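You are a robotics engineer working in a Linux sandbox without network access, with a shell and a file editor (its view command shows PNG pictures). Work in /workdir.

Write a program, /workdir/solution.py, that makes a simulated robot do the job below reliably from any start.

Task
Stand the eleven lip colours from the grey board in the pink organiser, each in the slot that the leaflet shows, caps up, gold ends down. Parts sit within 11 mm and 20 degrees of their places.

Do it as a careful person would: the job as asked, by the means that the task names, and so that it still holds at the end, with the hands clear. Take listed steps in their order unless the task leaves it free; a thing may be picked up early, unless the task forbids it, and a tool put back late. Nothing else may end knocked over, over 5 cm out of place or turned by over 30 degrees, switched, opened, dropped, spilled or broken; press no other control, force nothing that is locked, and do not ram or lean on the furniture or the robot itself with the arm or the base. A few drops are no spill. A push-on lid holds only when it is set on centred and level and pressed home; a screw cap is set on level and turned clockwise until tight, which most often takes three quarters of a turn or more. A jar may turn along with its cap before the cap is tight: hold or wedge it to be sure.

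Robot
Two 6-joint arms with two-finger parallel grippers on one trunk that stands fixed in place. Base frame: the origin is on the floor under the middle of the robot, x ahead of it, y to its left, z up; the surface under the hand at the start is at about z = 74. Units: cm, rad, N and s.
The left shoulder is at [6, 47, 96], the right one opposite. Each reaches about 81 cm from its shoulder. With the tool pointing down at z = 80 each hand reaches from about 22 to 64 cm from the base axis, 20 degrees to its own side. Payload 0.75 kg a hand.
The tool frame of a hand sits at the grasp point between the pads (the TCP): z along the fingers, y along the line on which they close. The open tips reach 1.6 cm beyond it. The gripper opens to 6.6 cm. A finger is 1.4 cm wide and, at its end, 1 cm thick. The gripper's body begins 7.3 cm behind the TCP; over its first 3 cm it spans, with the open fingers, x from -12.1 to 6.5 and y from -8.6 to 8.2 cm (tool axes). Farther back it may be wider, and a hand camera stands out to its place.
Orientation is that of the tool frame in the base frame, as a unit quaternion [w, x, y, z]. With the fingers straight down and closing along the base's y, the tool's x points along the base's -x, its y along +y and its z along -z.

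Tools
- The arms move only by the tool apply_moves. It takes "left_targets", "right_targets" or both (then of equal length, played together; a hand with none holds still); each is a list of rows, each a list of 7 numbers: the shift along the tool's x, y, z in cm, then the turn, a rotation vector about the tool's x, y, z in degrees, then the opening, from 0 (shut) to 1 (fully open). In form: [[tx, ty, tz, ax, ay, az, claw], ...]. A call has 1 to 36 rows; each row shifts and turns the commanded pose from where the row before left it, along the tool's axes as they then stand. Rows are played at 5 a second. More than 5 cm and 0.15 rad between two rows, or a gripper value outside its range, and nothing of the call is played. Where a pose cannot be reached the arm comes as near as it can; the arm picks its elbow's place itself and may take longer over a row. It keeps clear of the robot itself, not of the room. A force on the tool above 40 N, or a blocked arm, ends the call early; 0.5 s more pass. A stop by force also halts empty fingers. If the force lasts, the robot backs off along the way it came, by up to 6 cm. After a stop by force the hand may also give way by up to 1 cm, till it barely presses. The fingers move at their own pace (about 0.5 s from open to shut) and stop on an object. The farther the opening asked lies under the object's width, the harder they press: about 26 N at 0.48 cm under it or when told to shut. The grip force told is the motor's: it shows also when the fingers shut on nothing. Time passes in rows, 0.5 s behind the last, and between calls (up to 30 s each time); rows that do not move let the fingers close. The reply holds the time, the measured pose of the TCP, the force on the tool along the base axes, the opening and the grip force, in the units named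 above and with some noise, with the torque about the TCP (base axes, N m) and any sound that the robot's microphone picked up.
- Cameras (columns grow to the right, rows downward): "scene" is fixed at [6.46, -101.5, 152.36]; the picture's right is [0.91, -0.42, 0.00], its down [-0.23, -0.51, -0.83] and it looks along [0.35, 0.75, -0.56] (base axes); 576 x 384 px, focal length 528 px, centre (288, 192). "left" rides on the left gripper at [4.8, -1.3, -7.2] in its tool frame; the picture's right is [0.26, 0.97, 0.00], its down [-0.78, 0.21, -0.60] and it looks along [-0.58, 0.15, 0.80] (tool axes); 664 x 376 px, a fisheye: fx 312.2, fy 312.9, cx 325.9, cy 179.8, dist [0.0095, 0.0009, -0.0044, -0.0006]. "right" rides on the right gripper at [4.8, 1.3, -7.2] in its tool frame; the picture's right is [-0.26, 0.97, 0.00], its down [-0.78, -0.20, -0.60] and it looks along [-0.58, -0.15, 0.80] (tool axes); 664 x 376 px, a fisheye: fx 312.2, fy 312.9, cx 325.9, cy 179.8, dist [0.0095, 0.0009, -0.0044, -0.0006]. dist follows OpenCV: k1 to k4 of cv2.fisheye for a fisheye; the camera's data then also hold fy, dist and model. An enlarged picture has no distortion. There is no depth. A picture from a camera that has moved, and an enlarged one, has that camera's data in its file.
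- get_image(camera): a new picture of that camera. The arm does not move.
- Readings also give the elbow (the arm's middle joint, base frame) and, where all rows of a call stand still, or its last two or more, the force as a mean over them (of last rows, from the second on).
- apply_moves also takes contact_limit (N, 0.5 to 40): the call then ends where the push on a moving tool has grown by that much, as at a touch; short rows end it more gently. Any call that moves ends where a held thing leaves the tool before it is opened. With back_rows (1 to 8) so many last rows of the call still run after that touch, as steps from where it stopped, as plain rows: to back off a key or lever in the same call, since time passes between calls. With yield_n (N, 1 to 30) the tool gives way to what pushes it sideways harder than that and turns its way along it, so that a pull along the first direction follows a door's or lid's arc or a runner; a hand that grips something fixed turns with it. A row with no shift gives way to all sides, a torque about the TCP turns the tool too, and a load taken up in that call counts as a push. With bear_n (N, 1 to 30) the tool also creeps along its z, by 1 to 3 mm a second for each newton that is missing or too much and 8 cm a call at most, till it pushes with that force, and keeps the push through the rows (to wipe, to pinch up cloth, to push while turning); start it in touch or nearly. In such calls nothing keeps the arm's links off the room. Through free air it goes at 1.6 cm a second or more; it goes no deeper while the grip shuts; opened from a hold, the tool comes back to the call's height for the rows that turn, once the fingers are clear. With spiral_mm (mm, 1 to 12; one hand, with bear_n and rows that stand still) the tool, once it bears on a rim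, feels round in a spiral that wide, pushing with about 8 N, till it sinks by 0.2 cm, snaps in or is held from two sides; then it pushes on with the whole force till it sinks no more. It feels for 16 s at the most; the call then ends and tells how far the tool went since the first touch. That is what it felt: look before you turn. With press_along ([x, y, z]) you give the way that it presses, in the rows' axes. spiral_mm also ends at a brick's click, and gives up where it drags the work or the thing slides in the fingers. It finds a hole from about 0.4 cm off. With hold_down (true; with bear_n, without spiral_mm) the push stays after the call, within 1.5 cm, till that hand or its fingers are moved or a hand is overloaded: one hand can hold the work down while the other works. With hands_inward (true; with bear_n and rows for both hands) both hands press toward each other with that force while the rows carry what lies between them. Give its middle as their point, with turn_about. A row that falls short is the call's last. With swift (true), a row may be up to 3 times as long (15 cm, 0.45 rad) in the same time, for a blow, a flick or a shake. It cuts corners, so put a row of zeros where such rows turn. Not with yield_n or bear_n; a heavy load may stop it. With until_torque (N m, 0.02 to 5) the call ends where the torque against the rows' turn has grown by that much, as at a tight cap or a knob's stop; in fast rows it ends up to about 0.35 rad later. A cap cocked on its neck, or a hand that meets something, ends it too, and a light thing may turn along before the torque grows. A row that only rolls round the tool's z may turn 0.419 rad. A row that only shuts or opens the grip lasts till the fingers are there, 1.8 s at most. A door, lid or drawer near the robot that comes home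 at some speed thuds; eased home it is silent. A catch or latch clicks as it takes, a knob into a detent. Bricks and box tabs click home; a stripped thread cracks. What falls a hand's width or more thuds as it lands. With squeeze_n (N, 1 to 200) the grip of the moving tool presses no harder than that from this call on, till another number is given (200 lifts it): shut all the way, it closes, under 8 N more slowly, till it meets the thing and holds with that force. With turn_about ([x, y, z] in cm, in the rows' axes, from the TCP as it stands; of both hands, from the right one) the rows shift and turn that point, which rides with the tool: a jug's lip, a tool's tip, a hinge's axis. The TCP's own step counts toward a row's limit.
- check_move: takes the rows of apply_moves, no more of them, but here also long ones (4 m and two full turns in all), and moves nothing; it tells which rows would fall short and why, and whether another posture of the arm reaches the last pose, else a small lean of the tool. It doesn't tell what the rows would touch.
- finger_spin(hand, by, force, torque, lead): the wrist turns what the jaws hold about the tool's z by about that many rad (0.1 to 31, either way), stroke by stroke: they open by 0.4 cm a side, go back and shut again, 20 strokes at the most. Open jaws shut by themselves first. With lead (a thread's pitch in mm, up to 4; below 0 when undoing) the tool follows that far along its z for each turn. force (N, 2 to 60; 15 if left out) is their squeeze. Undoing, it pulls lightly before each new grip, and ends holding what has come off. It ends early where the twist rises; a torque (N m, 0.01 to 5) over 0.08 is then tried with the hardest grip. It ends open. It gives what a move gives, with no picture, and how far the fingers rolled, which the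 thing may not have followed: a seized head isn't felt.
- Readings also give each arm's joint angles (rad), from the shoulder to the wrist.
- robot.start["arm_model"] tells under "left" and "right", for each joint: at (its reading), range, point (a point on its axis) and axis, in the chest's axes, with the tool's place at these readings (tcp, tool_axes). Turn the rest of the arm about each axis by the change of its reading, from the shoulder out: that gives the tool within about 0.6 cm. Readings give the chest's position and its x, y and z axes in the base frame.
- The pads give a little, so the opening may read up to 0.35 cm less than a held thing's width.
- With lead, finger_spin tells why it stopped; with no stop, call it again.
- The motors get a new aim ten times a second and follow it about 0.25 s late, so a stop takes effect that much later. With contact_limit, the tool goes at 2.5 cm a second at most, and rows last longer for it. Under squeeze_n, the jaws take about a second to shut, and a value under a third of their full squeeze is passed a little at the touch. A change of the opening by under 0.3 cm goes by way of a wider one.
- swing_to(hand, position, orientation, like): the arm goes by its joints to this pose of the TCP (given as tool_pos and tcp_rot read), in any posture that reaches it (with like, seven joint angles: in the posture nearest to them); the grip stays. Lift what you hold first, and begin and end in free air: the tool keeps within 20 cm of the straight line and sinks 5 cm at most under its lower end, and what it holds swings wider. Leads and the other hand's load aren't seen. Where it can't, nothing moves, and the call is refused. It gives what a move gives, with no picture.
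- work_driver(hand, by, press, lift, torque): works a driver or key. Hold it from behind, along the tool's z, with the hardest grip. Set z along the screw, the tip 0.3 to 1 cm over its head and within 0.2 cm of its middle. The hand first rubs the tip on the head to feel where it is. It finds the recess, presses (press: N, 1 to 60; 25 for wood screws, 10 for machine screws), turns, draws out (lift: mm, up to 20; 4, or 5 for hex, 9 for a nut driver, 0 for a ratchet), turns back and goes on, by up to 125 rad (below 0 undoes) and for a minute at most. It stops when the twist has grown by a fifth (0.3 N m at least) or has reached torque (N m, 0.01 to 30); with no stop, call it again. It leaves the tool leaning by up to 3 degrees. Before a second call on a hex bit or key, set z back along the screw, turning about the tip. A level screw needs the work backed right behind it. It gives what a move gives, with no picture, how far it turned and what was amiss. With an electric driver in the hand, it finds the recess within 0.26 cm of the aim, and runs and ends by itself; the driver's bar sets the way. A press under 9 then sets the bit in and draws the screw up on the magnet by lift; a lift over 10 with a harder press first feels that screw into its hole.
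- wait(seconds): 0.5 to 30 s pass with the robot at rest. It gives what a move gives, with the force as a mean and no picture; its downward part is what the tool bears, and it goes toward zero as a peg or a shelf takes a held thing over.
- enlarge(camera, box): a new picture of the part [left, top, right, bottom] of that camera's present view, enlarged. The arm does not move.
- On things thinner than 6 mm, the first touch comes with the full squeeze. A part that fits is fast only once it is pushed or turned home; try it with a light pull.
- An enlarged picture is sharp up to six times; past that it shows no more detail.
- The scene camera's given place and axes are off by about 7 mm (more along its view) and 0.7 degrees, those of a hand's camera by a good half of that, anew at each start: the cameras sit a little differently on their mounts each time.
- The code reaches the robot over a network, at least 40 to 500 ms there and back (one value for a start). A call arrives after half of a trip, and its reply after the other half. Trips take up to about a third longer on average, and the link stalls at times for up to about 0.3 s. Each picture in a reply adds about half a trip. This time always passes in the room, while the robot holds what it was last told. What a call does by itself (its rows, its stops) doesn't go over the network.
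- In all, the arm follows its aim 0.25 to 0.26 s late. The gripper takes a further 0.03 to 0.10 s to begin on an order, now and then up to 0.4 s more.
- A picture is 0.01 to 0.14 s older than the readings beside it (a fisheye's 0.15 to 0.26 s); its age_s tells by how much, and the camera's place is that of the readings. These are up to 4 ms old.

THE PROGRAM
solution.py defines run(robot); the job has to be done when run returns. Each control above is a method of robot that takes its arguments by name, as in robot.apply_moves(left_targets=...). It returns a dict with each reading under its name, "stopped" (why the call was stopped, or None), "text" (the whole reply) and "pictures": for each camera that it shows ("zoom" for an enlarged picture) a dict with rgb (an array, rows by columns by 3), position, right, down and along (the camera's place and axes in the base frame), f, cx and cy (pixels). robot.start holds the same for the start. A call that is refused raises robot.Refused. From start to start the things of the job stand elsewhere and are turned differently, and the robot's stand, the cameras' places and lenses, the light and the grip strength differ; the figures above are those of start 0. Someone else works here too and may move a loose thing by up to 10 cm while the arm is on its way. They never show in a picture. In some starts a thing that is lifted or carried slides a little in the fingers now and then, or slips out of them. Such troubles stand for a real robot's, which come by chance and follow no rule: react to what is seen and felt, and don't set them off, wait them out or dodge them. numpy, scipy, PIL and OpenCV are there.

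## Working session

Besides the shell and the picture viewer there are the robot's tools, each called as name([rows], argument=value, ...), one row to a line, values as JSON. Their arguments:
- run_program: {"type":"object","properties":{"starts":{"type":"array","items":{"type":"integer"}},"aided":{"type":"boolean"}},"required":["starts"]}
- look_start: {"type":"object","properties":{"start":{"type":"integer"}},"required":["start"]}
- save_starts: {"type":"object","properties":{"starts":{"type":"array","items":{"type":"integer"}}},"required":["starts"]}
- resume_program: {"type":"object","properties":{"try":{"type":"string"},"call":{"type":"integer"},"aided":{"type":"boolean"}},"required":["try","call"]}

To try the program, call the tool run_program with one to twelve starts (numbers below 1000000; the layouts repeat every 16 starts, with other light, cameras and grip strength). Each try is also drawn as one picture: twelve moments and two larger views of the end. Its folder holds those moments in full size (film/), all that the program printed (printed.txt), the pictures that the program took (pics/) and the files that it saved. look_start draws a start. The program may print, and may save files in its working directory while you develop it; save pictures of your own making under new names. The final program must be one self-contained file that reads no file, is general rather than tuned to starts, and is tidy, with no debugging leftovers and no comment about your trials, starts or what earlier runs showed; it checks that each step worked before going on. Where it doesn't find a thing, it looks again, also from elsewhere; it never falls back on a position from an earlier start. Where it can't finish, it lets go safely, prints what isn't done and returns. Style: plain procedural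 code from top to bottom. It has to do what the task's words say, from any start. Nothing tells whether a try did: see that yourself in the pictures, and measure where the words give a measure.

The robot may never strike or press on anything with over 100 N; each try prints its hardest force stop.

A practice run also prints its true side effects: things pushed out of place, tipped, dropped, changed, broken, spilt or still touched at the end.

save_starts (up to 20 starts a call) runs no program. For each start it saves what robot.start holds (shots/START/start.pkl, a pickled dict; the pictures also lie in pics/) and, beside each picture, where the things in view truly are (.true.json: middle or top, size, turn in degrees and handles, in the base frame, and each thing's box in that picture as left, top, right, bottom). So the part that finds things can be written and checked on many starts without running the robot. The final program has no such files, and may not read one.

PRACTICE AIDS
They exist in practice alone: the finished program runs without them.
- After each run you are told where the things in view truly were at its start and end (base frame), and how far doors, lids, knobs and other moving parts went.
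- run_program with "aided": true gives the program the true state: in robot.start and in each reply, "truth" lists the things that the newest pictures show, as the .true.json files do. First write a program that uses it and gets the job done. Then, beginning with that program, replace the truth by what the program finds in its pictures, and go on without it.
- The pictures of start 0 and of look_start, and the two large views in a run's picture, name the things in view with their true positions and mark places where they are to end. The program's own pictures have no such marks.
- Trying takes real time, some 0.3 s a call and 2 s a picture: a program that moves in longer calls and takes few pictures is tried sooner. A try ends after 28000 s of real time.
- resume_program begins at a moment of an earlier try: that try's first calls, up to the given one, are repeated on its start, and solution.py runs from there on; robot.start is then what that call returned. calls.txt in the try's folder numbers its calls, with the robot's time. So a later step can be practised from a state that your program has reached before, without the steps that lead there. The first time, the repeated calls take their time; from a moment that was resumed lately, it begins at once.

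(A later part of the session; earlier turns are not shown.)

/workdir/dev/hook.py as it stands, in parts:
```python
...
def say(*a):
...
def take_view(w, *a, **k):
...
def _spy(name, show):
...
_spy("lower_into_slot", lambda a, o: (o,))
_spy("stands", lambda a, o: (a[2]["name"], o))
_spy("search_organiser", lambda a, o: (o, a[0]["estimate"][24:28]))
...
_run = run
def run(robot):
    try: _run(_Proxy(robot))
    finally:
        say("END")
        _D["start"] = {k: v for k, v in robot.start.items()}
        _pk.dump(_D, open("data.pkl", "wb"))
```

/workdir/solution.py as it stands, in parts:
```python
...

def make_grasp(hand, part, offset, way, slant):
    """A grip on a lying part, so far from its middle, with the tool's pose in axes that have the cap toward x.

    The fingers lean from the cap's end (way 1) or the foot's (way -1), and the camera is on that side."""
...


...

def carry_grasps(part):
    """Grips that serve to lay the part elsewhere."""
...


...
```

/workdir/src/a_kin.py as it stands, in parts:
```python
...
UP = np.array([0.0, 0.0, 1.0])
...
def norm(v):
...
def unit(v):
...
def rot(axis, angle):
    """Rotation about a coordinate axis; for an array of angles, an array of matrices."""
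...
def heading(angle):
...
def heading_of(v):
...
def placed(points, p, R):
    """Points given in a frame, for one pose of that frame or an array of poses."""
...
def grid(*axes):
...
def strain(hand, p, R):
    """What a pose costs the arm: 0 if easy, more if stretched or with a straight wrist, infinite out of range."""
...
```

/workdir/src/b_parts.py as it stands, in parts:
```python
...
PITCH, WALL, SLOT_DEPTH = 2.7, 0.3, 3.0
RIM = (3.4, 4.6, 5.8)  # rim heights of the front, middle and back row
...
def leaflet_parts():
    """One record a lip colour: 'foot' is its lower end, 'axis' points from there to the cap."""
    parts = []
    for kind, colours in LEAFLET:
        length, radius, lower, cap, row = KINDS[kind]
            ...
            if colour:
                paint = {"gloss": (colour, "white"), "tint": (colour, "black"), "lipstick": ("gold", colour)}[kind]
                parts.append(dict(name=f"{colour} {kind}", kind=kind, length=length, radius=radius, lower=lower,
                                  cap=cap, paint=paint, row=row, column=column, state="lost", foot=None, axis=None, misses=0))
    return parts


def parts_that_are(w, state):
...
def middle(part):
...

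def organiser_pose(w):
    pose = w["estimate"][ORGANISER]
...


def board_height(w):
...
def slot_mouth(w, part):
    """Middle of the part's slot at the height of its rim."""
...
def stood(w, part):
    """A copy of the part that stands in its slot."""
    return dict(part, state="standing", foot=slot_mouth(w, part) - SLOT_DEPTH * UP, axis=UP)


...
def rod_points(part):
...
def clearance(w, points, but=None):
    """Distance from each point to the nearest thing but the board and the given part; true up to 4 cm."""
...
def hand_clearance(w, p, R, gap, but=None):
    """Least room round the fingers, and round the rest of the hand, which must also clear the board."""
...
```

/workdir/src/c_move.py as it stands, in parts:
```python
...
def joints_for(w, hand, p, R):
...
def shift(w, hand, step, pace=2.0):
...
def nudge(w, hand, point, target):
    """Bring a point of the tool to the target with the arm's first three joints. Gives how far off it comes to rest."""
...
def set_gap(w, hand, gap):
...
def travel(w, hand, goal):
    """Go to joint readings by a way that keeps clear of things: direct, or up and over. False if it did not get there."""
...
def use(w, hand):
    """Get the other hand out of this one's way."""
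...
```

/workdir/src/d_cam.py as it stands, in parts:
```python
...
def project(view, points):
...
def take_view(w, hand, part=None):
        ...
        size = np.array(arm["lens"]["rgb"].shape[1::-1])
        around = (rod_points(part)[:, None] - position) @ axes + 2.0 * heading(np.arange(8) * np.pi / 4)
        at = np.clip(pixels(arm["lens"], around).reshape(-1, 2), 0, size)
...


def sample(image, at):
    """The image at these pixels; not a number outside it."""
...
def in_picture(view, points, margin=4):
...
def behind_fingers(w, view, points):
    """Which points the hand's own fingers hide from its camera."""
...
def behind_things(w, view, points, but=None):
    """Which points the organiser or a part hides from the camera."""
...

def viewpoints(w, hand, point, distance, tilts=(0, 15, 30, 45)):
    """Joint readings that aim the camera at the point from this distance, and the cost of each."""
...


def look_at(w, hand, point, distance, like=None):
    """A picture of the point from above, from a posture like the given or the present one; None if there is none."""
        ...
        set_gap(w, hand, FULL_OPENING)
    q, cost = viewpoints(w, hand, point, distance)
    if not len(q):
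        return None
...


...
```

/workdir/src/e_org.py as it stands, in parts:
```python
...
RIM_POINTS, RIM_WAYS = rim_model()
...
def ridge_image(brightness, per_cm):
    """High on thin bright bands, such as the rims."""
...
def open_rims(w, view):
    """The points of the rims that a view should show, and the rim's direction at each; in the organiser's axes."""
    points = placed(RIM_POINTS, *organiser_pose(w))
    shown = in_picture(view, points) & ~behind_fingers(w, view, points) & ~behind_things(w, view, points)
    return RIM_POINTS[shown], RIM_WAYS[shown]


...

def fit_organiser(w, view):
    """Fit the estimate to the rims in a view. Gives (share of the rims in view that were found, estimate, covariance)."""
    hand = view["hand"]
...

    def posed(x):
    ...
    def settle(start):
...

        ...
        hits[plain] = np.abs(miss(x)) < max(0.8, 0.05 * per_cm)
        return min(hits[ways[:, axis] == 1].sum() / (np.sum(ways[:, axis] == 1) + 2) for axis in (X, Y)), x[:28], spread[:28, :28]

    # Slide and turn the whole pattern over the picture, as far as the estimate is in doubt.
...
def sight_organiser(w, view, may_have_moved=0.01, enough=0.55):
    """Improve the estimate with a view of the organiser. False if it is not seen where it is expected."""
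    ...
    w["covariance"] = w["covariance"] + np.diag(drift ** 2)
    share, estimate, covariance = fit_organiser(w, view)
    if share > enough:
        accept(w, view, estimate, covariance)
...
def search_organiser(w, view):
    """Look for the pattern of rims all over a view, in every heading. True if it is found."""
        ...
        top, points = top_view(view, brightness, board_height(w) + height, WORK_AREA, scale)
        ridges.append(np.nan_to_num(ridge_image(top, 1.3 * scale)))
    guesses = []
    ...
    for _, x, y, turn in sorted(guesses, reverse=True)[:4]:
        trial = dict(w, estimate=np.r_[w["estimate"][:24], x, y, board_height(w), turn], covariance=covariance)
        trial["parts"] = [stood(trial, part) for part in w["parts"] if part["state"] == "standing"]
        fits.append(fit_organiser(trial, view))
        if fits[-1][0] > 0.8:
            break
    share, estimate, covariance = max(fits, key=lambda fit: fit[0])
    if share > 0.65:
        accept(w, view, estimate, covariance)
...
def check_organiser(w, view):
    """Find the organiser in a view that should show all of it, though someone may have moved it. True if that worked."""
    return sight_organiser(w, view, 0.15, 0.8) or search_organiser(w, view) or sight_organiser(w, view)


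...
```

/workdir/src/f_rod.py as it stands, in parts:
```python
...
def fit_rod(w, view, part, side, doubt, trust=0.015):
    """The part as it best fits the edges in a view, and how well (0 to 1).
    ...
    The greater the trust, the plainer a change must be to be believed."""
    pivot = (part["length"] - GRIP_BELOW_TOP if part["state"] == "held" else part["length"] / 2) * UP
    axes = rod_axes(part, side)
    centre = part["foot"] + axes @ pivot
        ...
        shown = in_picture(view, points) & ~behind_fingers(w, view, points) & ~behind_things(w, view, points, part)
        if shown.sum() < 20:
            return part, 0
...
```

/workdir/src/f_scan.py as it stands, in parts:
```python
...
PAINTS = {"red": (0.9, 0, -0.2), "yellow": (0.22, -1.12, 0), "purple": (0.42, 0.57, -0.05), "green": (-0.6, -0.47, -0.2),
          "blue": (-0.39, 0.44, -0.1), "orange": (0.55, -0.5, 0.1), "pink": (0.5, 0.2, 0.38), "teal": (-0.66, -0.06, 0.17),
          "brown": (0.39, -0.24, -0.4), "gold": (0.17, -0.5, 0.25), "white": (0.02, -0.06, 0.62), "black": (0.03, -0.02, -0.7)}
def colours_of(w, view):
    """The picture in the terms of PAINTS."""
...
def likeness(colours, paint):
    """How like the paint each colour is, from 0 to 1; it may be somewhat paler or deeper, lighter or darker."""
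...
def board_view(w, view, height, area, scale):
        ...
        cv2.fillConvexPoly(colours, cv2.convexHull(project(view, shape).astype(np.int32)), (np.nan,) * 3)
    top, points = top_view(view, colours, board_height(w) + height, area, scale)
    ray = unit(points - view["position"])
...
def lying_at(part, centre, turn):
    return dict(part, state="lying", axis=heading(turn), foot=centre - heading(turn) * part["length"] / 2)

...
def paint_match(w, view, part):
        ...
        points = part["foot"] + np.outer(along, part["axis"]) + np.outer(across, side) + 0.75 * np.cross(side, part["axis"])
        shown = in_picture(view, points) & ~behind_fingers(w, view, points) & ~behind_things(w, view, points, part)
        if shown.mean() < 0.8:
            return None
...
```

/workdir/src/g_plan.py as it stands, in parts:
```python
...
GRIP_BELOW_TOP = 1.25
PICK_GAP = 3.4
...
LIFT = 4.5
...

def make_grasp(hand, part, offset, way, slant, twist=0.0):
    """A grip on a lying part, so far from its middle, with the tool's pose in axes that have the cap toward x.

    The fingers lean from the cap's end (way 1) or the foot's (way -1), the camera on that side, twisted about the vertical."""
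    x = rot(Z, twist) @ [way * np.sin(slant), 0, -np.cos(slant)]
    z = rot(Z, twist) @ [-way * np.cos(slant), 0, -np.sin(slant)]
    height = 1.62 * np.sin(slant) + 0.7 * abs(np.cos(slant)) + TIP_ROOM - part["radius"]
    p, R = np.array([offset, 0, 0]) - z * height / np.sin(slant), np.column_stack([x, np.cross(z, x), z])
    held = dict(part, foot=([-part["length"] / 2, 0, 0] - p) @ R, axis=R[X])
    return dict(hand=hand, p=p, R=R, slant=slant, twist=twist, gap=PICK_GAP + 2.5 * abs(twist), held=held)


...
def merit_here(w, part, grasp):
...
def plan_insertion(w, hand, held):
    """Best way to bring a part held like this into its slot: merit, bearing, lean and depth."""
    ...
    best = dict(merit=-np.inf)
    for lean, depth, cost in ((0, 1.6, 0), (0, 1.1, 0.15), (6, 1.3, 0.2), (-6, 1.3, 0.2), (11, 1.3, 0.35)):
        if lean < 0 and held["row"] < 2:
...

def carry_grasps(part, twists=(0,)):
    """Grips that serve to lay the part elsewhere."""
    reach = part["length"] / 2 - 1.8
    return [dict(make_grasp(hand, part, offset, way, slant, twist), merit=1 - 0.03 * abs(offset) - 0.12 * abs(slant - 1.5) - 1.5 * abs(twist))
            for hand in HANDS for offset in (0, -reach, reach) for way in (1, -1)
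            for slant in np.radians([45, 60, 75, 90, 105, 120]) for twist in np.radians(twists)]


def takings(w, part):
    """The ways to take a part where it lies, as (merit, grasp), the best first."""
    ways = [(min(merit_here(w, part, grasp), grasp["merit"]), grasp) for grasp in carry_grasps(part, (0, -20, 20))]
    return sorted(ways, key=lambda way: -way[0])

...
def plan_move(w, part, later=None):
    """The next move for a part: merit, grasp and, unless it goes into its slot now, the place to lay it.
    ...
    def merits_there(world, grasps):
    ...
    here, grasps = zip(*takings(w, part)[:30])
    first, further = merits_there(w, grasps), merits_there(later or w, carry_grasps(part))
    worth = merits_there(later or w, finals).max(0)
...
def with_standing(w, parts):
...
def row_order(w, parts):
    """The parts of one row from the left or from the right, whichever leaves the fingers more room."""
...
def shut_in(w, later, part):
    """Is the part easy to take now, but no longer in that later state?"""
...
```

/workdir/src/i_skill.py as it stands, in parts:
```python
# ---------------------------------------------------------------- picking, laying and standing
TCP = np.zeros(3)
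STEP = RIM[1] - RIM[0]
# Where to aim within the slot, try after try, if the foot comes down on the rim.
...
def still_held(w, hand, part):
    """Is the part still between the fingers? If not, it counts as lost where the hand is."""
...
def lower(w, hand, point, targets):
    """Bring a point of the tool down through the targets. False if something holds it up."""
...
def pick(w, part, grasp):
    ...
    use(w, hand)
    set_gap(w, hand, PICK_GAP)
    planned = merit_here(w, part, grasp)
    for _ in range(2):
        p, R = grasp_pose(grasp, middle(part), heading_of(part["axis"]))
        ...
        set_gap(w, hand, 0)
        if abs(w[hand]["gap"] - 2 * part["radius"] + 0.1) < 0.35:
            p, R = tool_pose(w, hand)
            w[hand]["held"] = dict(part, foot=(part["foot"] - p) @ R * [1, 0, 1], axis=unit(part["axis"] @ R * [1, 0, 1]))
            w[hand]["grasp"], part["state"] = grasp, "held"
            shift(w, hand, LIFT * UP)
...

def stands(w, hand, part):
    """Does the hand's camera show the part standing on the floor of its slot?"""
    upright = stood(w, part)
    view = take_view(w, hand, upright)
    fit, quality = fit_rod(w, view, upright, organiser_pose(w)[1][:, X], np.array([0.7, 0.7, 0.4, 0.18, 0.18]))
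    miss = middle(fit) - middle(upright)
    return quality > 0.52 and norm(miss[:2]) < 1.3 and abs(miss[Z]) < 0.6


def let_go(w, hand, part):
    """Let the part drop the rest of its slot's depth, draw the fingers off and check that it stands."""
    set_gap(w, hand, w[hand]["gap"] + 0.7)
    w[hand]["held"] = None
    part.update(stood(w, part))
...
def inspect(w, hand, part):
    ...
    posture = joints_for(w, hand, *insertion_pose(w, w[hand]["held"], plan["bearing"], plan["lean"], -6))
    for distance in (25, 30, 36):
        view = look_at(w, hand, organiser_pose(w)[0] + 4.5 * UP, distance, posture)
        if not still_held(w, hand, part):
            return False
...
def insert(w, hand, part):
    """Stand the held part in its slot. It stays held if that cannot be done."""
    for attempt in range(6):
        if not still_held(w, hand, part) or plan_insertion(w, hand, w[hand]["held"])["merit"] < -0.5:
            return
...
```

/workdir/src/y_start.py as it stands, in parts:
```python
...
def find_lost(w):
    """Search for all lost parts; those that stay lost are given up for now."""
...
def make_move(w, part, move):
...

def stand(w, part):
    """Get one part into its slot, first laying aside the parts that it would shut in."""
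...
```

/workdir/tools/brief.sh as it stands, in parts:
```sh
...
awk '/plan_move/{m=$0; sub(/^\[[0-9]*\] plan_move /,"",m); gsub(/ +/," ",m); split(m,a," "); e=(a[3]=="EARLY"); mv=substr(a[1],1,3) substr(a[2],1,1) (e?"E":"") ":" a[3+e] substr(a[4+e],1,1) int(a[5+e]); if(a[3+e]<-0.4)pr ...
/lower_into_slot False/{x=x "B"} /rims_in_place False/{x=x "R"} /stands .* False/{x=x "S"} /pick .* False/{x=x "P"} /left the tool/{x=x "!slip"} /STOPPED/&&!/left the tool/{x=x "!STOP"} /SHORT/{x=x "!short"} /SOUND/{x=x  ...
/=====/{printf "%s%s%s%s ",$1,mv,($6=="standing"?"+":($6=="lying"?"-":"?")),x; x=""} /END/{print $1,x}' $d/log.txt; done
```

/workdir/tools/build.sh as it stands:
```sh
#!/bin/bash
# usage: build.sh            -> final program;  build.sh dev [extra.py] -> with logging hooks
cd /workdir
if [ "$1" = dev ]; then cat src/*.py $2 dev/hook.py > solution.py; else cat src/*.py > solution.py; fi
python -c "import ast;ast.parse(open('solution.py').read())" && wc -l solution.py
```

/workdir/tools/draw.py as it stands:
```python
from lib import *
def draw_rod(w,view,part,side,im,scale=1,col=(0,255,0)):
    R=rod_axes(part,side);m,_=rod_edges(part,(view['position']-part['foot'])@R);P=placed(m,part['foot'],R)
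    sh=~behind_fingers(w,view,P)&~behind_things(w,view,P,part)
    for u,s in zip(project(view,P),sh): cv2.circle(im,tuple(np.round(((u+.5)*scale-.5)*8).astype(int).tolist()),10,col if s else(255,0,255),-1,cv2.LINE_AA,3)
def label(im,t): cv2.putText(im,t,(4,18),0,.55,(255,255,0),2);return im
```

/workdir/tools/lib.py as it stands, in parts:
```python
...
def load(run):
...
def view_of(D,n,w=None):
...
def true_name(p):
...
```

```bash
cd /workdir
cat > tools/dots.py <<'E'
import sys;sys.path.insert(0,'/workdir/tools')
from lib import *
C={}
for d in sorted(glob.glob('/workdir/runs/013*')):
    D=load(d)
    for v in D['views']:
        if v['zoom'] or not parts_that_are(v['w'],'standing'): continue
        w,view=view_of(D,v['n'])
        if not 18<norm(view['position']-organiser_pose(w)[0])<45: continue
        col=colours_of(w,view)
        for p in parts_that_are(w,'standing'):
            t=v['truth'].get(true_name(p))
            top=rod_points(p)[-1:]
            if p['kind']=='lipstick' or t['tilt']>1 or not in_picture(view,top,10)[0] or behind_fingers(w,view,top)[0] or behind_things(w,view,top,p)[0]: continue
            c=sample(col,project(view,top[None]))[0,0]
            C.setdefault(p['paint'][0],[]).append(np.r_[c,likeness(c[None],p['paint'][0])])
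for k,a in C.items():
    a=np.array(a);h=np.degrees(np.arctan2(a[:,1],a[:,0]));P=PAINTS[k];h0=np.degrees(np.arctan2(P[1],P[0]))
    print(k,len(a),'hue dev',np.percentile((h-h0+180)%360-180,[5,25,50,75,95]).round(0),'sat',np.percentile(norm(a[:,:2])/norm(np.array(P[:2])),[5,25,50,95]),'br',np.percentile(a[:,2],[5,50,95]),'like',np.percentile(a[:,3],[10,25,50]),round(h0))
E
python tools/dots.py
```

```text
red 65 hue dev [-3.  2.  3.  4.  5.] sat [0.49 1.1  1.48 1.66] br [-0.66 -0.36  0.23] like [0.04 0.16 0.34] 0
purple 90 hue dev [-1. -1. -0. -0.  2.] sat [0.79 1.42 1.49 1.65] br [-0.13 -0.01  0.24] like [0.15 0.21 0.65] 54
yellow 79 hue dev [-8. -3. -2. -1. 17.] sat [0.32 0.85 1.1  1.3 ] br [-0.22  0.15  0.5 ] like [0.   0.53 0.88] -79
green 121 hue dev [-5. -3. -3. -2.  1.] sat [0.59 1.18 1.25 1.38] br [-0.23 -0.09  0.19] like [0.39 0.85 0.91] -142
teal 109 hue dev [ -2.  -2.  -2.   0. 118.] sat [0.07 0.95 1.44 1.73] br [-0.85  0.12  0.49] like [0.   0.08 0.61] -175
pink 105 hue dev [-31.   1.   2.   2.   4.] sat [0.26 1.03 1.11 1.27] br [0.06 0.39 0.6 ] like [0.02 0.95 0.97] 22
orange 58 hue dev [-40.  -9.  -6.   6. 161.] sat [0.06 0.73 1.14 1.58] br [-0.16  0.04  0.57] like [0.   0.09 0.31] -42
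blue 58 hue dev [-6. -1.  0.  5. 10.] sat [0.21 0.81 0.95 1.35] br [-0.18  0.01  0.46] like [0.01 0.59 0.95] 132
```

```bash
cd /workdir && cp -r src old/src_ctx5 && python - <<'E'
import re
def sub(f,a,b):
    s=open(f).read(); assert s.count(a)==1,(f,a,s.count(a)); open(f,'w').write(s.replace(a,b))
B,D,E_,F,G,I,Y=['src/'+x+'.py' for x in 'b_parts d_cam e_org f_rod g_plan i_skill y_start'.split()]
# stance
sub(B,'''    """One record a lip colour: 'foot' is its lower end, 'axis' points from there to the cap."""''',
'''    """One record a lip colour: 'foot' is its lower end, 'axis' points from there to the cap.

    Once it is in its slot, 'stance' is that axis in the organiser's own axes."""''')
sub(B,'''                parts.append(dict(name=f"{colour} {kind}", kind=kind, length=length, radius=radius, lower=lower,
                                  cap=cap, paint=paint, row=row, column=column, state="lost", foot=None, axis=None, misses=0))''',
'''                parts.append(dict(name=f"{colour} {kind}", kind=kind, length=length, radius=radius, lower=lower, cap=cap, paint=paint,
                                  row=row, column=column, state="lost", foot=None, axis=None, stance=UP, misses=0))''')
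sub(B,'''    return dict(part, state="standing", foot=slot_mouth(w, part) - SLOT_DEPTH * UP, axis=UP)
''','''    axis = organiser_pose(w)[1] @ part["stance"]
    return dict(part, state="standing", foot=slot_mouth(w, part) - SLOT_DEPTH / 2 * (UP + axis), axis=axis)
''')
sub(B,'''def organiser_pose(w):''','''def top(part):
    return part["foot"] + part["axis"] * part["length"]


def organiser_pose(w):''')
sub('src/f_scan.py','''state="lying", axis=heading(turn), foot=centre - heading(turn) * part["length"] / 2)''','''state="lying", axis=heading(turn), foot=centre - heading(turn) * part["length"] / 2, stance=UP)''')
sub(D,'''+ 2.0 * heading(np.arange(8) * np.pi / 4)''','''+ (3 if part["state"] == "standing" else 2) * heading(np.arange(8) * np.pi / 4)''')
sub(F,'''    pivot = (part["length"] - GRIP_BELOW_TOP if part["state"] == "held" else part["length"] / 2) * UP
''','''    pivot = {"held": part["length"] - GRIP_BELOW_TOP, "lying": part["length"] / 2, "standing": SLOT_DEPTH / 2}[part["state"]] * UP
''')
# dots
sub(E_,'''def fit_organiser(w, view):
    """Fit the estimate to the rims in a view. Gives (share of the rims in view that were found, estimate, covariance)."""''',
'''def supposing(w, estimate):
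    """The organiser and the parts in it as they would stand with another estimate."""
    trial = dict(w, estimate=estimate)
    return dict(trial, parts=[stood(trial, part) for part in parts_that_are(w, "standing")])


def dot_votes(w, view):
    """How many more of the coloured dots on the standing parts a view shows in their places than it misses."""
    parts = [part for part in parts_that_are(w, "standing") if part["kind"] != "lipstick" and shown(w, view, top(part)[None], part)[0]]
    if not parts:
        return 0
    near = grid(*[np.linspace(-0.8, 0.8, 9)] * 2, [0])
    colours = sample(colours_of(w, view), project(view, np.array([top(part) + near for part in parts])))[..., :2]
    hues = np.array([PAINTS[part["paint"][0]][:2] for part in parts])[:, None]
    alike = ((unit(colours) * unit(hues)).sum(2) > 0.98) & (norm(colours) > 0.45 * norm(hues))
    return np.where(alike.mean(1) > 0.08, 1, -1).sum()


def fit_organiser(w, view):
    """Fit the estimate to the rims in a view. Gives (score, estimate, covariance).

    The score is the share of the rims in view that were found, raised or lowered by the dots on the standing parts."""''')
sub(E_,'''        return min(hits[ways[:, axis] == 1].sum() / (np.sum(ways[:, axis] == 1) + 2) for axis in (X, Y)), x[:28], spread[:28, :28]
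''','''        share = min(hits[ways[:, axis] == 1].sum() / (np.sum(ways[:, axis] == 1) + 2) for axis in (X, Y))
        return share * np.clip(1 + dot_votes(supposing(w, x[:28]), posed(x)[0]) / 4, 0.6, 2), x[:28], spread[:28, :28]
''')
sub(E_,'''    points = placed(RIM_POINTS, *organiser_pose(w))
    shown = in_picture(view, points) & ~behind_fingers(w, view, points) & ~behind_things(w, view, points)
    return RIM_POINTS[shown], RIM_WAYS[shown]
''','''    seen = shown(w, view, placed(RIM_POINTS, *organiser_pose(w)))
    return RIM_POINTS[seen], RIM_WAYS[seen]
''')
sub(E_,'''        trial = dict(w, estimate=np.r_[w["estimate"][:24], x, y, board_height(w), turn], covariance=covariance)
        trial["parts"] = [stood(trial, part) for part in w["parts"] if part["state"] == "standing"]
        fits.append(fit_organiser(trial, view))
''','''        trial = supposing(w, np.r_[w["estimate"][:24], x, y, board_height(w), turn])
        fits.append(fit_organiser(dict(trial, covariance=covariance), view))
''')
s=open(E_).read().replace('share, estimate, covariance =','score, estimate, covariance =').replace('share > enough','score > enough').replace('share > 0.65','score > 0.65').replace('top, points = top_view','plan, points = top_view').replace('ridge_image(top,','ridge_image(plan,');open(E_,'w').write(s)
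sub(D,'''def viewpoints(''','''def shown(w, view, points, but=None):
    return in_picture(view, points) & ~behind_fingers(w, view, points) & ~behind_things(w, view, points, but)


def viewpoints(''')
s=open(F).read()
s=s.replace('shown = in_picture(view, points) & ~behind_fingers(w, view, points) & ~behind_things(w, view, points, part)','seen = shown(w, view, points, part)').replace('shown.sum()','seen.sum()').replace('[shown,','[seen,').replace('[shown]','[seen]');open(F,'w').write(s)
f='src/f_scan.py';s=open(f).read()
s=s.replace('shown = in_picture(view, points) & ~behind_fingers(w, view, points) & ~behind_things(w, view, points, part)','seen = shown(w, view, points, part)').replace('shown.mean()','seen.mean()').replace('[shown,','[seen,')
s=re.sub(r'\btop\b','plan',s);open(f,'w').write(s)
# twisted grasps
sub(G,'''def make_grasp(hand, part, offset, way, slant, twist=0.0):''','''def make_grasp(hand, part, offset, way, slant):''')
sub(G,''', the camera on that side, twisted about the vertical."""
    x = rot(Z, twist) @ [way * np.sin(slant), 0, -np.cos(slant)]
    z = rot(Z, twist) @ [-way * np.cos(slant), 0, -np.sin(slant)]
''',''', with the camera on that side."""
    x, z = np.array([way * np.sin(slant), 0, -np.cos(slant)]), np.array([-way * np.cos(slant), 0, -np.sin(slant)])
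''')
sub(G,'''    return dict(hand=hand, p=p, R=R, slant=slant, twist=twist, gap=PICK_GAP + 2.5 * abs(twist), held=held)
''','''    return dict(hand=hand, p=p, R=R, offset=offset, slant=slant, twist=0, gap=PICK_GAP, held=held)


def twisted(grasp, twist):
    """The grasp turned about the vertical. The part swings into line with the fingers, and is then held by the plain grasp."""
    pivot = np.array([grasp["offset"], 0, 0])
    return dict(grasp, p=pivot + rot(Z, twist) @ (grasp["p"] - pivot), R=rot(Z, twist) @ grasp["R"], twist=twist,
                gap=PICK_GAP + 2.5 * abs(twist), merit=grasp["merit"] - 1.5 * abs(twist), plain=grasp)
''')
sub(G,'''def carry_grasps(part, twists=(0,)):''','''def carry_grasps(part):''')
sub(G,'''    return [dict(make_grasp(hand, part, offset, way, slant, twist), merit=1 - 0.03 * abs(offset) - 0.12 * abs(slant - 1.5) - 1.5 * abs(twist))
            for hand in HANDS for offset in (0, -reach, reach) for way in (1, -1)
            for slant in np.radians([45, 60, 75, 90, 105, 120]) for twist in np.radians(twists)]
''','''    return [dict(make_grasp(hand, part, offset, way, slant), merit=1 - 0.03 * abs(offset) - 0.12 * abs(slant - 1.5))
            for hand in HANDS for offset in (0, -reach, reach) for way in (1, -1) for slant in np.radians([45, 60, 75, 90, 105, 120])]
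''')
sub(G,'''    ways = [(min(merit_here(w, part, grasp), grasp["merit"]), grasp) for grasp in carry_grasps(part, (0, -20, 20))]
''','''    grasps = [twisted(grasp, twist) for grasp in carry_grasps(part) for twist in np.radians([0, -20, 20])]
    ways = [(min(merit_here(w, part, grasp), grasp["merit"]), grasp) for grasp in grasps]
''')
sub(G,'''merits_there(w, grasps), merits_there''','''merits_there(w, [grasp["plain"] for grasp in grasps]), merits_there''')
sub(G,'''(-6, 1.3, 0.2), (11, 1.3, 0.35)):''','''(-6, 1.3, 0.2), (11, 1.3, 0.45)):''')
sub(I,'''    set_gap(w, hand, PICK_GAP)
    planned =''','''    set_gap(w, hand, grasp["gap"])
    planned =''')
sub(I,'''        if abs(w[hand]["gap"] - 2 * part["radius"] + 0.1) < 0.35:''','''        if -0.45 < w[hand]["gap"] - 2 * part["radius"] < 0.25 + 1.5 * abs(grasp["twist"]):''')
sub(I,'''            w[hand]["grasp"], part["state"] = grasp, "held"''','''            w[hand]["grasp"], part["state"] = grasp.get("plain", grasp), "held"''')
sub(I,'''        set_gap(w, hand, PICK_GAP)
    shift(w, hand, LIFT * UP)
    part["state"] = "lost"''','''        set_gap(w, hand, grasp["gap"])
    shift(w, hand, LIFT * UP)
    part["state"] = "lost"''')
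s=open(I).read()
a=s.index('def stands(');b=s.index('def let_go(')
s=s[:a]+'''def stands(w, hand, part):
    """Does the hand's camera show the part on the floor of its slot? If so, note how it leans."""
    upright, (_, O) = stood(w, dict(part, stance=UP)), organiser_pose(w)
    fit, quality = fit_rod(w, take_view(w, hand, upright), upright, O[:, X], np.array([0.25, 0.25, 0.4, 0.27, 0.27]), 0.01)
    miss = fit["foot"] - upright["foot"]
    if quality < 0.52 or norm(miss[:2]) > 1 or abs(miss[Z]) > 0.7 or clearance(w, top(fit) - 0.5 * UP, part) < 0.3:
        return False
    part["stance"] = unit(top(fit) - slot_mouth(w, part) + SLOT_DEPTH / 2 * UP) @ O
    part.update(stood(w, part))
    return True


'''+s[b:]
s+='''

def straighten(w, part):
    """Push a part that leans in its slot upright with the shut fingertips. False if it stands well, or there is no room."""
    if part["stance"][Z] > np.cos(0.14):
        return False
    out = (top(part) - slot_mouth(w, part)) * [1, 1, 0]
    touches = top(part) - 0.7 * UP + np.array([2.6 * unit(out) + 3 * UP, 2.6 * unit(out), 1.9 * unit(out) - out])
    tilt, roll = np.radians(grid([0, 20, 40], [0, 90, 180, 270])).T
    R = rot(Z, heading_of(out)) @ rot(Y, np.pi + tilt) @ rot(Z, roll)
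    p = touches[:, None] - R @ FINGERTIP
    room = np.minimum(*hand_clearance(w, p, R, 0, part)).min(0)
    merits = np.array([np.minimum(room, 1.5) - strain(hand, p, R).max(0) - 0.2 * tilt for hand in HANDS])
    if merits.max() < 0.1:
        return False
    side, best = np.unravel_index(merits.argmax(), merits.shape)
    hand = HANDS[side]
    use(w, hand)
    set_gap(w, hand, 0)
    if travel(w, hand, joints_for(w, hand, p[0, best], R[best])):
        if lower(w, hand, FINGERTIP, [touches[1] + UP, touches[1]]):
            for touch in (touches[1:].mean(0), touches[2], touches[2], touches[1]):
                nudge(w, hand, FINGERTIP, touch)
            part.update(stood(w, dict(part, stance=UP)))
        shift(w, hand, 3 * UP)
    return True
'''
s=s.replace('TCP = np.zeros(3)\n','TCP, FINGERTIP = np.zeros(3), np.array([0, 0, 1.2])\n')
open(I,'w').write(s)
E
cat > tools/standeval.py <<'E'
import sys;sys.path.insert(0,'/workdir/tools')
from lib import *
import lib
for d in sorted(glob.glob(f'/workdir/runs/{sys.argv[1]}*')):
    D=load(d);out=[];errs=[]
    for f in D['fits']:
        if f['prior']['state']!='standing': continue
        w,view=view_of(D,f['n'])
        for p in w['parts']: p.setdefault('stance',UP)
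        p=[p for p in w['parts'] if p['name']==f['prior']['name']][0]
        lib.take_view=lambda *a:view
        ok=stands(w,view['hand'],p)
        T=D['V'][f['n']]['truth'];t=T[true_name(p)];o=T['pink stepped organiser']
        e=(np.array(t['centre'])-o['centre'])@rot(Z,np.radians(o['yaw']))-[(p['column']-1.5)*PITCH,(p['row']-1)*PITCH,RIM[p['row']]-3+p['length']/2-2.9]
        lean=np.degrees(np.arccos(p['stance'][2]))
        if not ok or t['tilt']>2 or lean>5: out.append(f"[{f['n']}]{p['name'][:3]} {ok} est {lean:.0f} {p['stance'][:2]} true {t['tilt']} {e[:2]}")
        else: errs.append(lean)
    print(d.split('/')[-1],len(errs),np.round(np.percentile(errs,[50,100]),1),*out,sep='\n   ' if out else ' ')
E
python tools/standeval.py 013
```

```text
013_start12
   39
   [1.3 3. ]
   [255]ora True est 12 [ 0.05 -0.2 ] true 12 [ 0.32 -0.55]
   [294]blu True est 16 [-0.17 -0.22] true 17 [-0.6  -0.67]
   [298]blu True est 16 [-0.2 -0.2] true 17 [-0.6  -0.67]
   [468]gre False est 0 [0. 0.] true 0 [-0.03 -0.19]
   [608]gre False est 0 [0. 0.] true 0 [-0.03 -0.19]
013_start13
   20
   [1.3 3.3]
   [434]red True est 13 [0.05 0.21] true 12 [0.16 0.8 ]
   [437]gre False est 0 [0. 0.] true 0 [-0.33  0.1 ]
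013_start2 40 [1.1 2.3]
013_start20
   21
   [1.5 2.8]
   [482]pur True est 13 [0.04 0.22] true 13 [0.22 0.89]
013_start3 22 [1.5 2.3]
013_start7
   21
   [0.7 2.8]
   [268]ora True est 12 [ 0.   -0.21] true 12 [-0.05 -0.58]
```

```bash
cd /workdir && cat > tools/standneg.py <<'E'
import sys;sys.path.insert(0,'/workdir/tools')
from lib import *
import lib
_f=lib.fit_rod
def spy(*a):
    o=_f(*a);lib.Q=o;return o
lib.fit_rod=spy
res=[]
for d in sorted(glob.glob(f'/workdir/runs/{sys.argv[1]}*')):
    D=load(d)
    for f in D['fits']:
        if f['prior']['state']!='standing': continue
        w,view=view_of(D,f['n'])
        for p in w['parts']: p.setdefault('stance',UP)
        lib.take_view=lambda *a:view
        me=[p for p in w['parts'] if p['name']==f['prior']['name']][0]
        if f['n'] in (468,608,437): print(f['n'],stands(w,view['hand'],me),lib.Q[1],lib.Q[0]['foot']-stood(w,me)['foot'],lib.Q[0]['axis'])
        for p in w['parts']:
            if p['state']=='lying' and abs(p['row']-me['row'])<2 and abs(p['column']-me['column'])<2:
                q=dict(p);ok=stands(w,view['hand'],q);res.append((round(float(lib.Q[1]),2),ok,d[-7:],f['n'],p['name']))
res.sort(reverse=True);print(len(res),*res[:10],sep='\n')
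E
python tools/standneg.py 013
```

```text
437 True 0.6673880943985012 [ 0.12  0.46 -0.06] [-0.03 -0.07  1.  ]
468 False 0.46975490897985156 [-0.05  0.25 -0.05] [ 0.01 -0.    1.  ]
608 False 0.48990397457722595 [ 0.18  0.24 -0.12] [-0.01  0.    1.  ]
437 False 0.5166000935279129 [-0.27  0.06  0.06] [0.   0.01 1.  ]
167
(0.53, True, '_start3', 275, 'blue tint')
(0.52, True, 'start20', 238, 'pink tint')
(0.52, False, '_start2', 154, 'blue tint')
(0.51, False, 'start13', 193, 'pink tint')
(0.51, False, 'start13', 168, 'pink tint')
(0.51, False, '_start7', 75, 'purple gloss')
(0.5, False, 'start12', 116, 'purple gloss')
(0.5, False, '_start7', 100, 'yellow gloss')
(0.49, False, 'start13', 277, 'white lipstick')
(0.49, False, '_start7', 75, 'pink tint')
```

```bash
cd /workdir && cat > tools/orgeval.py <<'E'
import sys;sys.path.insert(0,'/workdir/tools')
from lib import *
import lib
# orgeval.py NNN : score of the organiser fit in wide views with parts standing, from the true pose and from one pitch aside
for d in sorted(glob.glob(f'/workdir/runs/{sys.argv[1]}*')):
    D=load(d);S=[];bad=[]
    for v in D['views']:
        if v['zoom'] or len(parts_that_are(v['w'],'standing'))<5: continue
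        w,view=view_of(D,v['n'])
        for p in w['parts']: p.setdefault('stance',UP)
        c=organiser_pose(w)[0]+4.5*UP
        if not 22<norm(view['position']-c)<40 or not in_picture(view,c[None])[0] or behind_fingers(w,view,c[None])[0]: continue
        if v['n']%2 and len(S)>12: continue
        e0=w['estimate'].copy();w['covariance']=w['covariance']+np.diag(np.r_[np.zeros(24),.15,.15,0,.02]**2)
        s,e,_=fit_organiser(w,view);S.append(s)
        t=dict(w,estimate=e0+np.r_[np.zeros(24),4,3,0,0.5],parts=[dict(p) for p in w['parts']]);ok=search_organiser(t,dict(view))
        miss=norm(t['estimate'][24:26]-e0[24:26])
        if s<0.8 or not ok or miss>0.3: bad.append(f"[{v['n']}]{s:.2f}/{dot_votes(w,view)}/{'%.1f'%miss if ok else 'none'}")
    print(d.split('/')[-1],len(S),np.percentile(S,[10,50]),*bad)
E
time python tools/orgeval.py 013
```

```text
013_start12 24 [0.4  0.97] [297]1.25/3/0.3 [322]0.53/3/none [325]1.08/3/none [330]0.95/3/none [464]0.36/-1/none [502]0.70/3/none [508]1.06/4/0.4 [510]1.02/3/none [536]0.41/-1/none [552]0.00/-1/none [570]0.88/3/none [576]0.82/2/0.3 [578]0.95/3/none [604]0.39/-1/none
013_start13 7 [0.98 1.31]
013_start2 10 [1.07 1.4 ] [294]0.97/3/none
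013_start20 9 [0.49 1.01] [263]0.54/-1/none [457]0.29/-1/none [479]1.02/2/none
013_start3 7 [1.01 1.5 ] [330]1.55/5/none [355]1.45/6/none [400]1.50/5/none [419]0.47/0/none
013_start7 26 [0.77 0.99] [370]0.71/3/0.0 [399]0.71/3/0.1 [524]0.71/3/0.0 [568]0.84/3/none [676]1.05/4/none
real	3m8.864s
user	3m9.978s
sys	0m1.983s
```

```bash
cd /workdir && sed -i 's/^    for h in HANDS: w\[h\]\[.lens.\]=/    for p in w["parts"]: p.setdefault("stance",UP)\n&/' tools/lib.py && python tools/fits.py 013_start12 2 1 464 322 && cp /tmp/m.png /tmp/m1.png && python tools/fits.py 013_start20 2 1 263 457 && cp /tmp/m.png /tmp/m2.png && python tools/fits.py 013_start3 2 1 419 400 && python -c "
import cv2,numpy as np
cv2.imwrite('/tmp/m.png',np.vstack([cv2.imread('/tmp/'+f) for f in ('m1.png','m2.png','m.png')]))"
```

```text
(no output)
```

View /tmp/m.png

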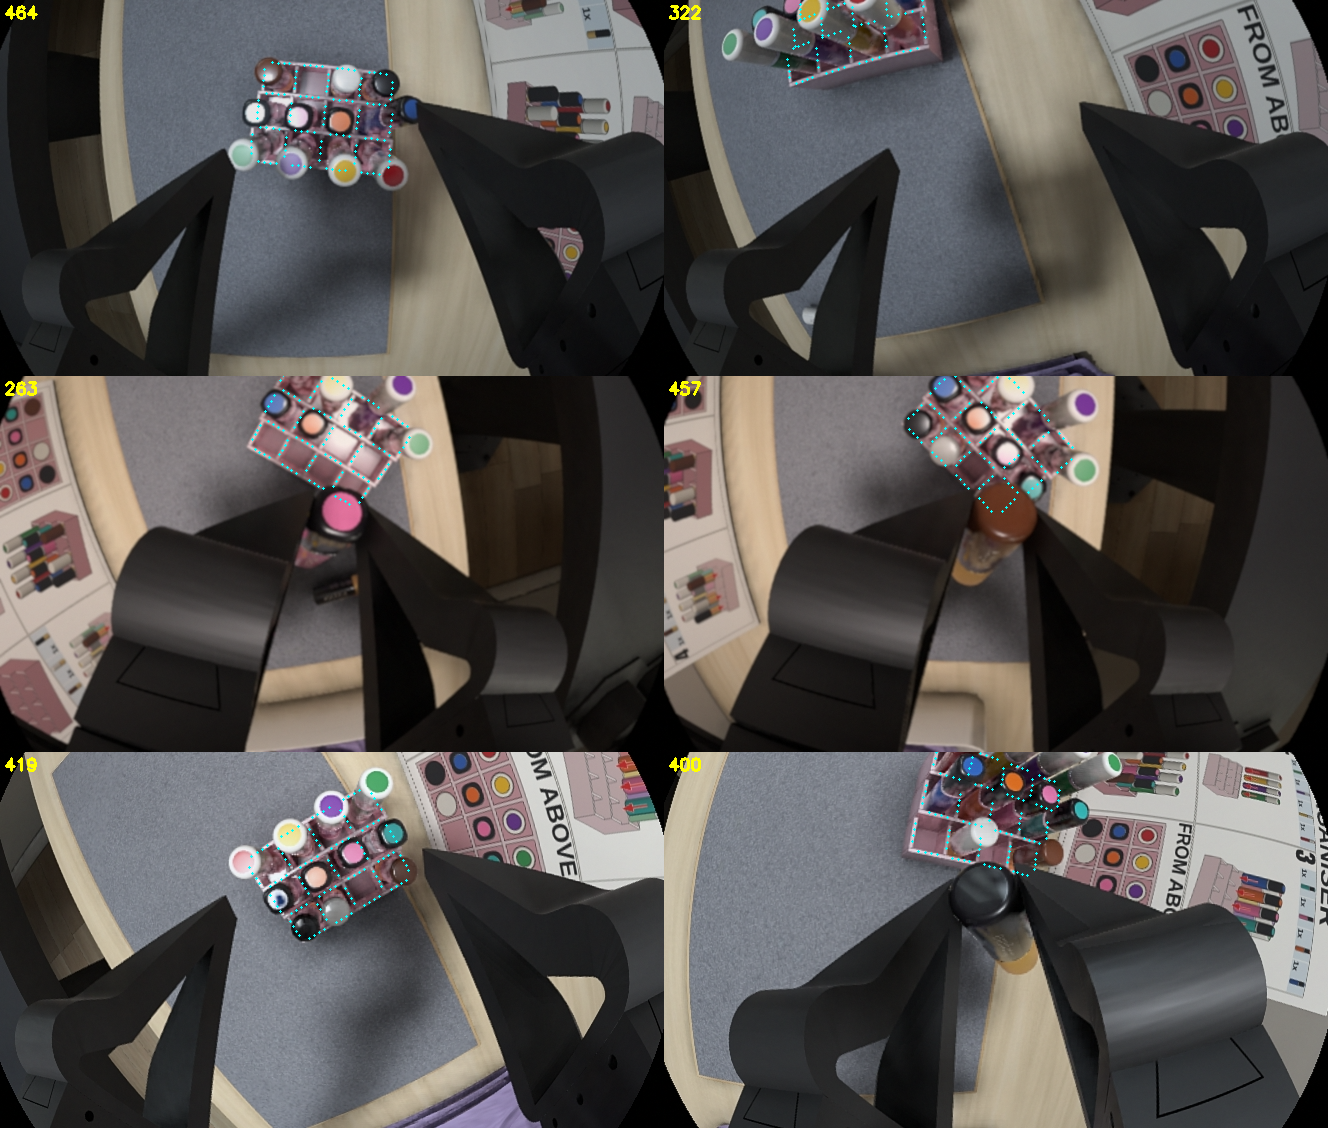

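```bash
cd /workdir && python - <<'E'
def sub(f,a,b):
    s=open(f).read(); assert s.count(a)==1,(f,a,s.count(a)); open(f,'w').write(s.replace(a,b))
B,D,E_,F,G,I,Y=['src/'+x+'.py' for x in 'b_parts d_cam e_org f_rod g_plan i_skill y_start'.split()]
sub(E_,'''np.array([top(part) + near for part in parts])))[..., :2]
''','''np.array([top(part) + near for part in parts])))
''')
sub(E_,'''    alike = ((unit(colours) * unit(hues)).sum(2) > 0.98) & (norm(colours) > 0.45 * norm(hues))
''','''    least_depth = np.where(colours[..., 2] > 0.4, 0.12, 0.45)  # glare makes a dot pale
    alike = ((unit(colours[..., :2]) * unit(hues)).sum(2) > 0.975) & (norm(colours[..., :2]) > least_depth * norm(hues))
''')
sub(E_,'''search_organiser(w, view) or sight_organiser(w, view)
''','''search_organiser(w, view) or sight_organiser(w, view, enough=0.42)
''')
sub(D,'''def viewpoints(w, hand, point, distance, tilts=(0, 15, 30, 45)):''','''def viewpoints(w, hand, point, distance, tilts):''')
sub(D,'''def look_at(w, hand, point, distance, like=None):''','''def look_at(w, hand, point, distance, like=None, tilts=(0, 15, 30, 45)):''')
sub(D,'''viewpoints(w, hand, point, distance)
''','''viewpoints(w, hand, point, distance, tilts)
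''')
sub(I,'''    for distance in (25, 30, 36):
        view = look_at(w, hand, organiser_pose(w)[0] + 4.5 * UP, distance, posture)
''','''    for distance, tilts in ((25, (0, 15, 30, 45)), (28, (25, 40)), (35, (10, 20))):
        view = look_at(w, hand, organiser_pose(w)[0] + 4.5 * UP, distance, posture, tilts)
''')
sub(I,'''    for attempt in range(6):
        if not still_held(w, hand, part) or plan_insertion(w, hand, w[hand]["held"])["merit"] < -0.5:''','''    enough = part["misses"] + 3
    for attempt in range(6):
        if not still_held(w, hand, part) or part["misses"] == enough or plan_insertion(w, hand, w[hand]["held"])["merit"] < -0.5:''')
s=open(Y).read()
a=s.index('def stand(');b=s.index('def run(')
s=s[:a]+'''def check_slots(w, parts):
    """Look at the organiser from one side after another. Gives those of the parts that are never seen in their slots."""
    for hand, distance, tilts in (("right", 25, (15, 30)), ("left", 25, (15, 30)), ("right", 28, (0, 40)), ("left", 28, (0, 40))):
        view = look_at(w, hand, organiser_pose(w)[0] + 4.5 * UP, distance, None, tilts) if parts else None
        if view:
            check_organiser(w, view)
            parts = [part for part in parts if not stands(w, hand, part)]
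    return parts


def tidy(w, parts):
    """Check that these parts stand in their slots, and set right those that lean. One that is not there counts as lost."""
    for _ in range(3):
        for part in check_slots(w, parts):
            part["state"] = "lost"
        parts = [part for part in parts_that_are(w, "standing") if straighten(w, part)]


def stand(w, part):
    """Get one part into its slot, first laying aside the parts that it would shut in."""
    for other in parts_that_are(w, "lying"):
        near = norm((middle(other) - slot_mouth(w, part))[:2]) < 16
        if other is not part and near and shut_in(w, with_standing(w, [part]), other):
            move = plan_move(w, other, with_standing(w, [part] + [p for p in w["parts"] if p["row"] > other["row"]]))
            if move["merit"] > 0 and not parts_that_are(w, "held"):
                make_move(w, other, move)
    for _ in range(9):
        find_lost(w)
        if part["state"] != "lying" or parts_that_are(w, "held"):
            return
        move, misses = plan_move(w, part), part["misses"]
        if move["merit"] < -0.4:
            return
        make_move(w, part, move)
        if not parts_that_are(w, "held"):
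            tidy(w, parts_that_are(w, "standing") if part["misses"] > misses + 1 else [])


def fill_organiser(w):
    """Follow the leaflet's steps, check the whole, and go over it again for what is amiss."""
    for _ in range(3):
        for row in (2, 1, 0):
            for part in row_order(w, [part for part in w["parts"] if part["row"] == row and part["state"] != "standing"]):
                stand(w, part)
        if parts_that_are(w, "held"):
            return
        tidy(w, parts_that_are(w, "standing"))
        if len(parts_that_are(w, "standing")) == len(w["parts"]):
            return
        for part in parts_that_are(w, "missing"):
            part["state"] = "lost"


'''+s[b:]
open(Y,'w').write(s)
sub('dev/hook.py','''_spy("stands", lambda a, o: (a[2]["name"], o))''','''_spy("stands", lambda a, o: (a[2]["name"], o, a[2]["stance"][:2]))
_st = straighten
def straighten(w, part):
    s = part["stance"].copy(); o = _st(w, part)
    if s[2] < 0.99: say("straighten", part["name"], s[:2], o)
    return o''')
sub('tools/brief.sh','''/come_to_slot False/{x=x "C"}''','''/come_to_slot False/{x=x "C"} /straighten.*True/{x=x "^"} /straighten.*False/{x=x "v"}''')
E
time python tools/orgeval.py 013; tools/build.sh dev
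```

```text
013_start12 24 [0.54 0.97] [297]1.25/3/0.3 [322]0.53/3/none [325]1.08/3/none [330]0.95/3/none [464]0.60/1/none [502]0.70/3/none [508]1.06/4/0.4 [510]1.02/3/none [536]0.56/3/0.1 [552]0.00/-1/none [570]0.88/3/none [576]0.82/2/0.3 [578]0.95/3/none [604]0.53/3/0.1
013_start13 7 [1.12 1.31]
013_start2 10 [1.32 1.46] [294]0.97/3/none
013_start20 9 [0.87 1.31] [457]0.78/5/0.1 [479]1.36/4/none
013_start3 7 [1.2 1.5] [330]1.55/5/none [355]1.45/6/none [400]1.50/5/none
013_start7 26 [0.82 1.04] [399]0.71/3/0.1 [524]0.71/3/0.0 [568]0.84/5/none [676]1.05/4/none
1701 solution.py
real	2m48.756s
user	2m50.433s
sys	0m1.602s
```

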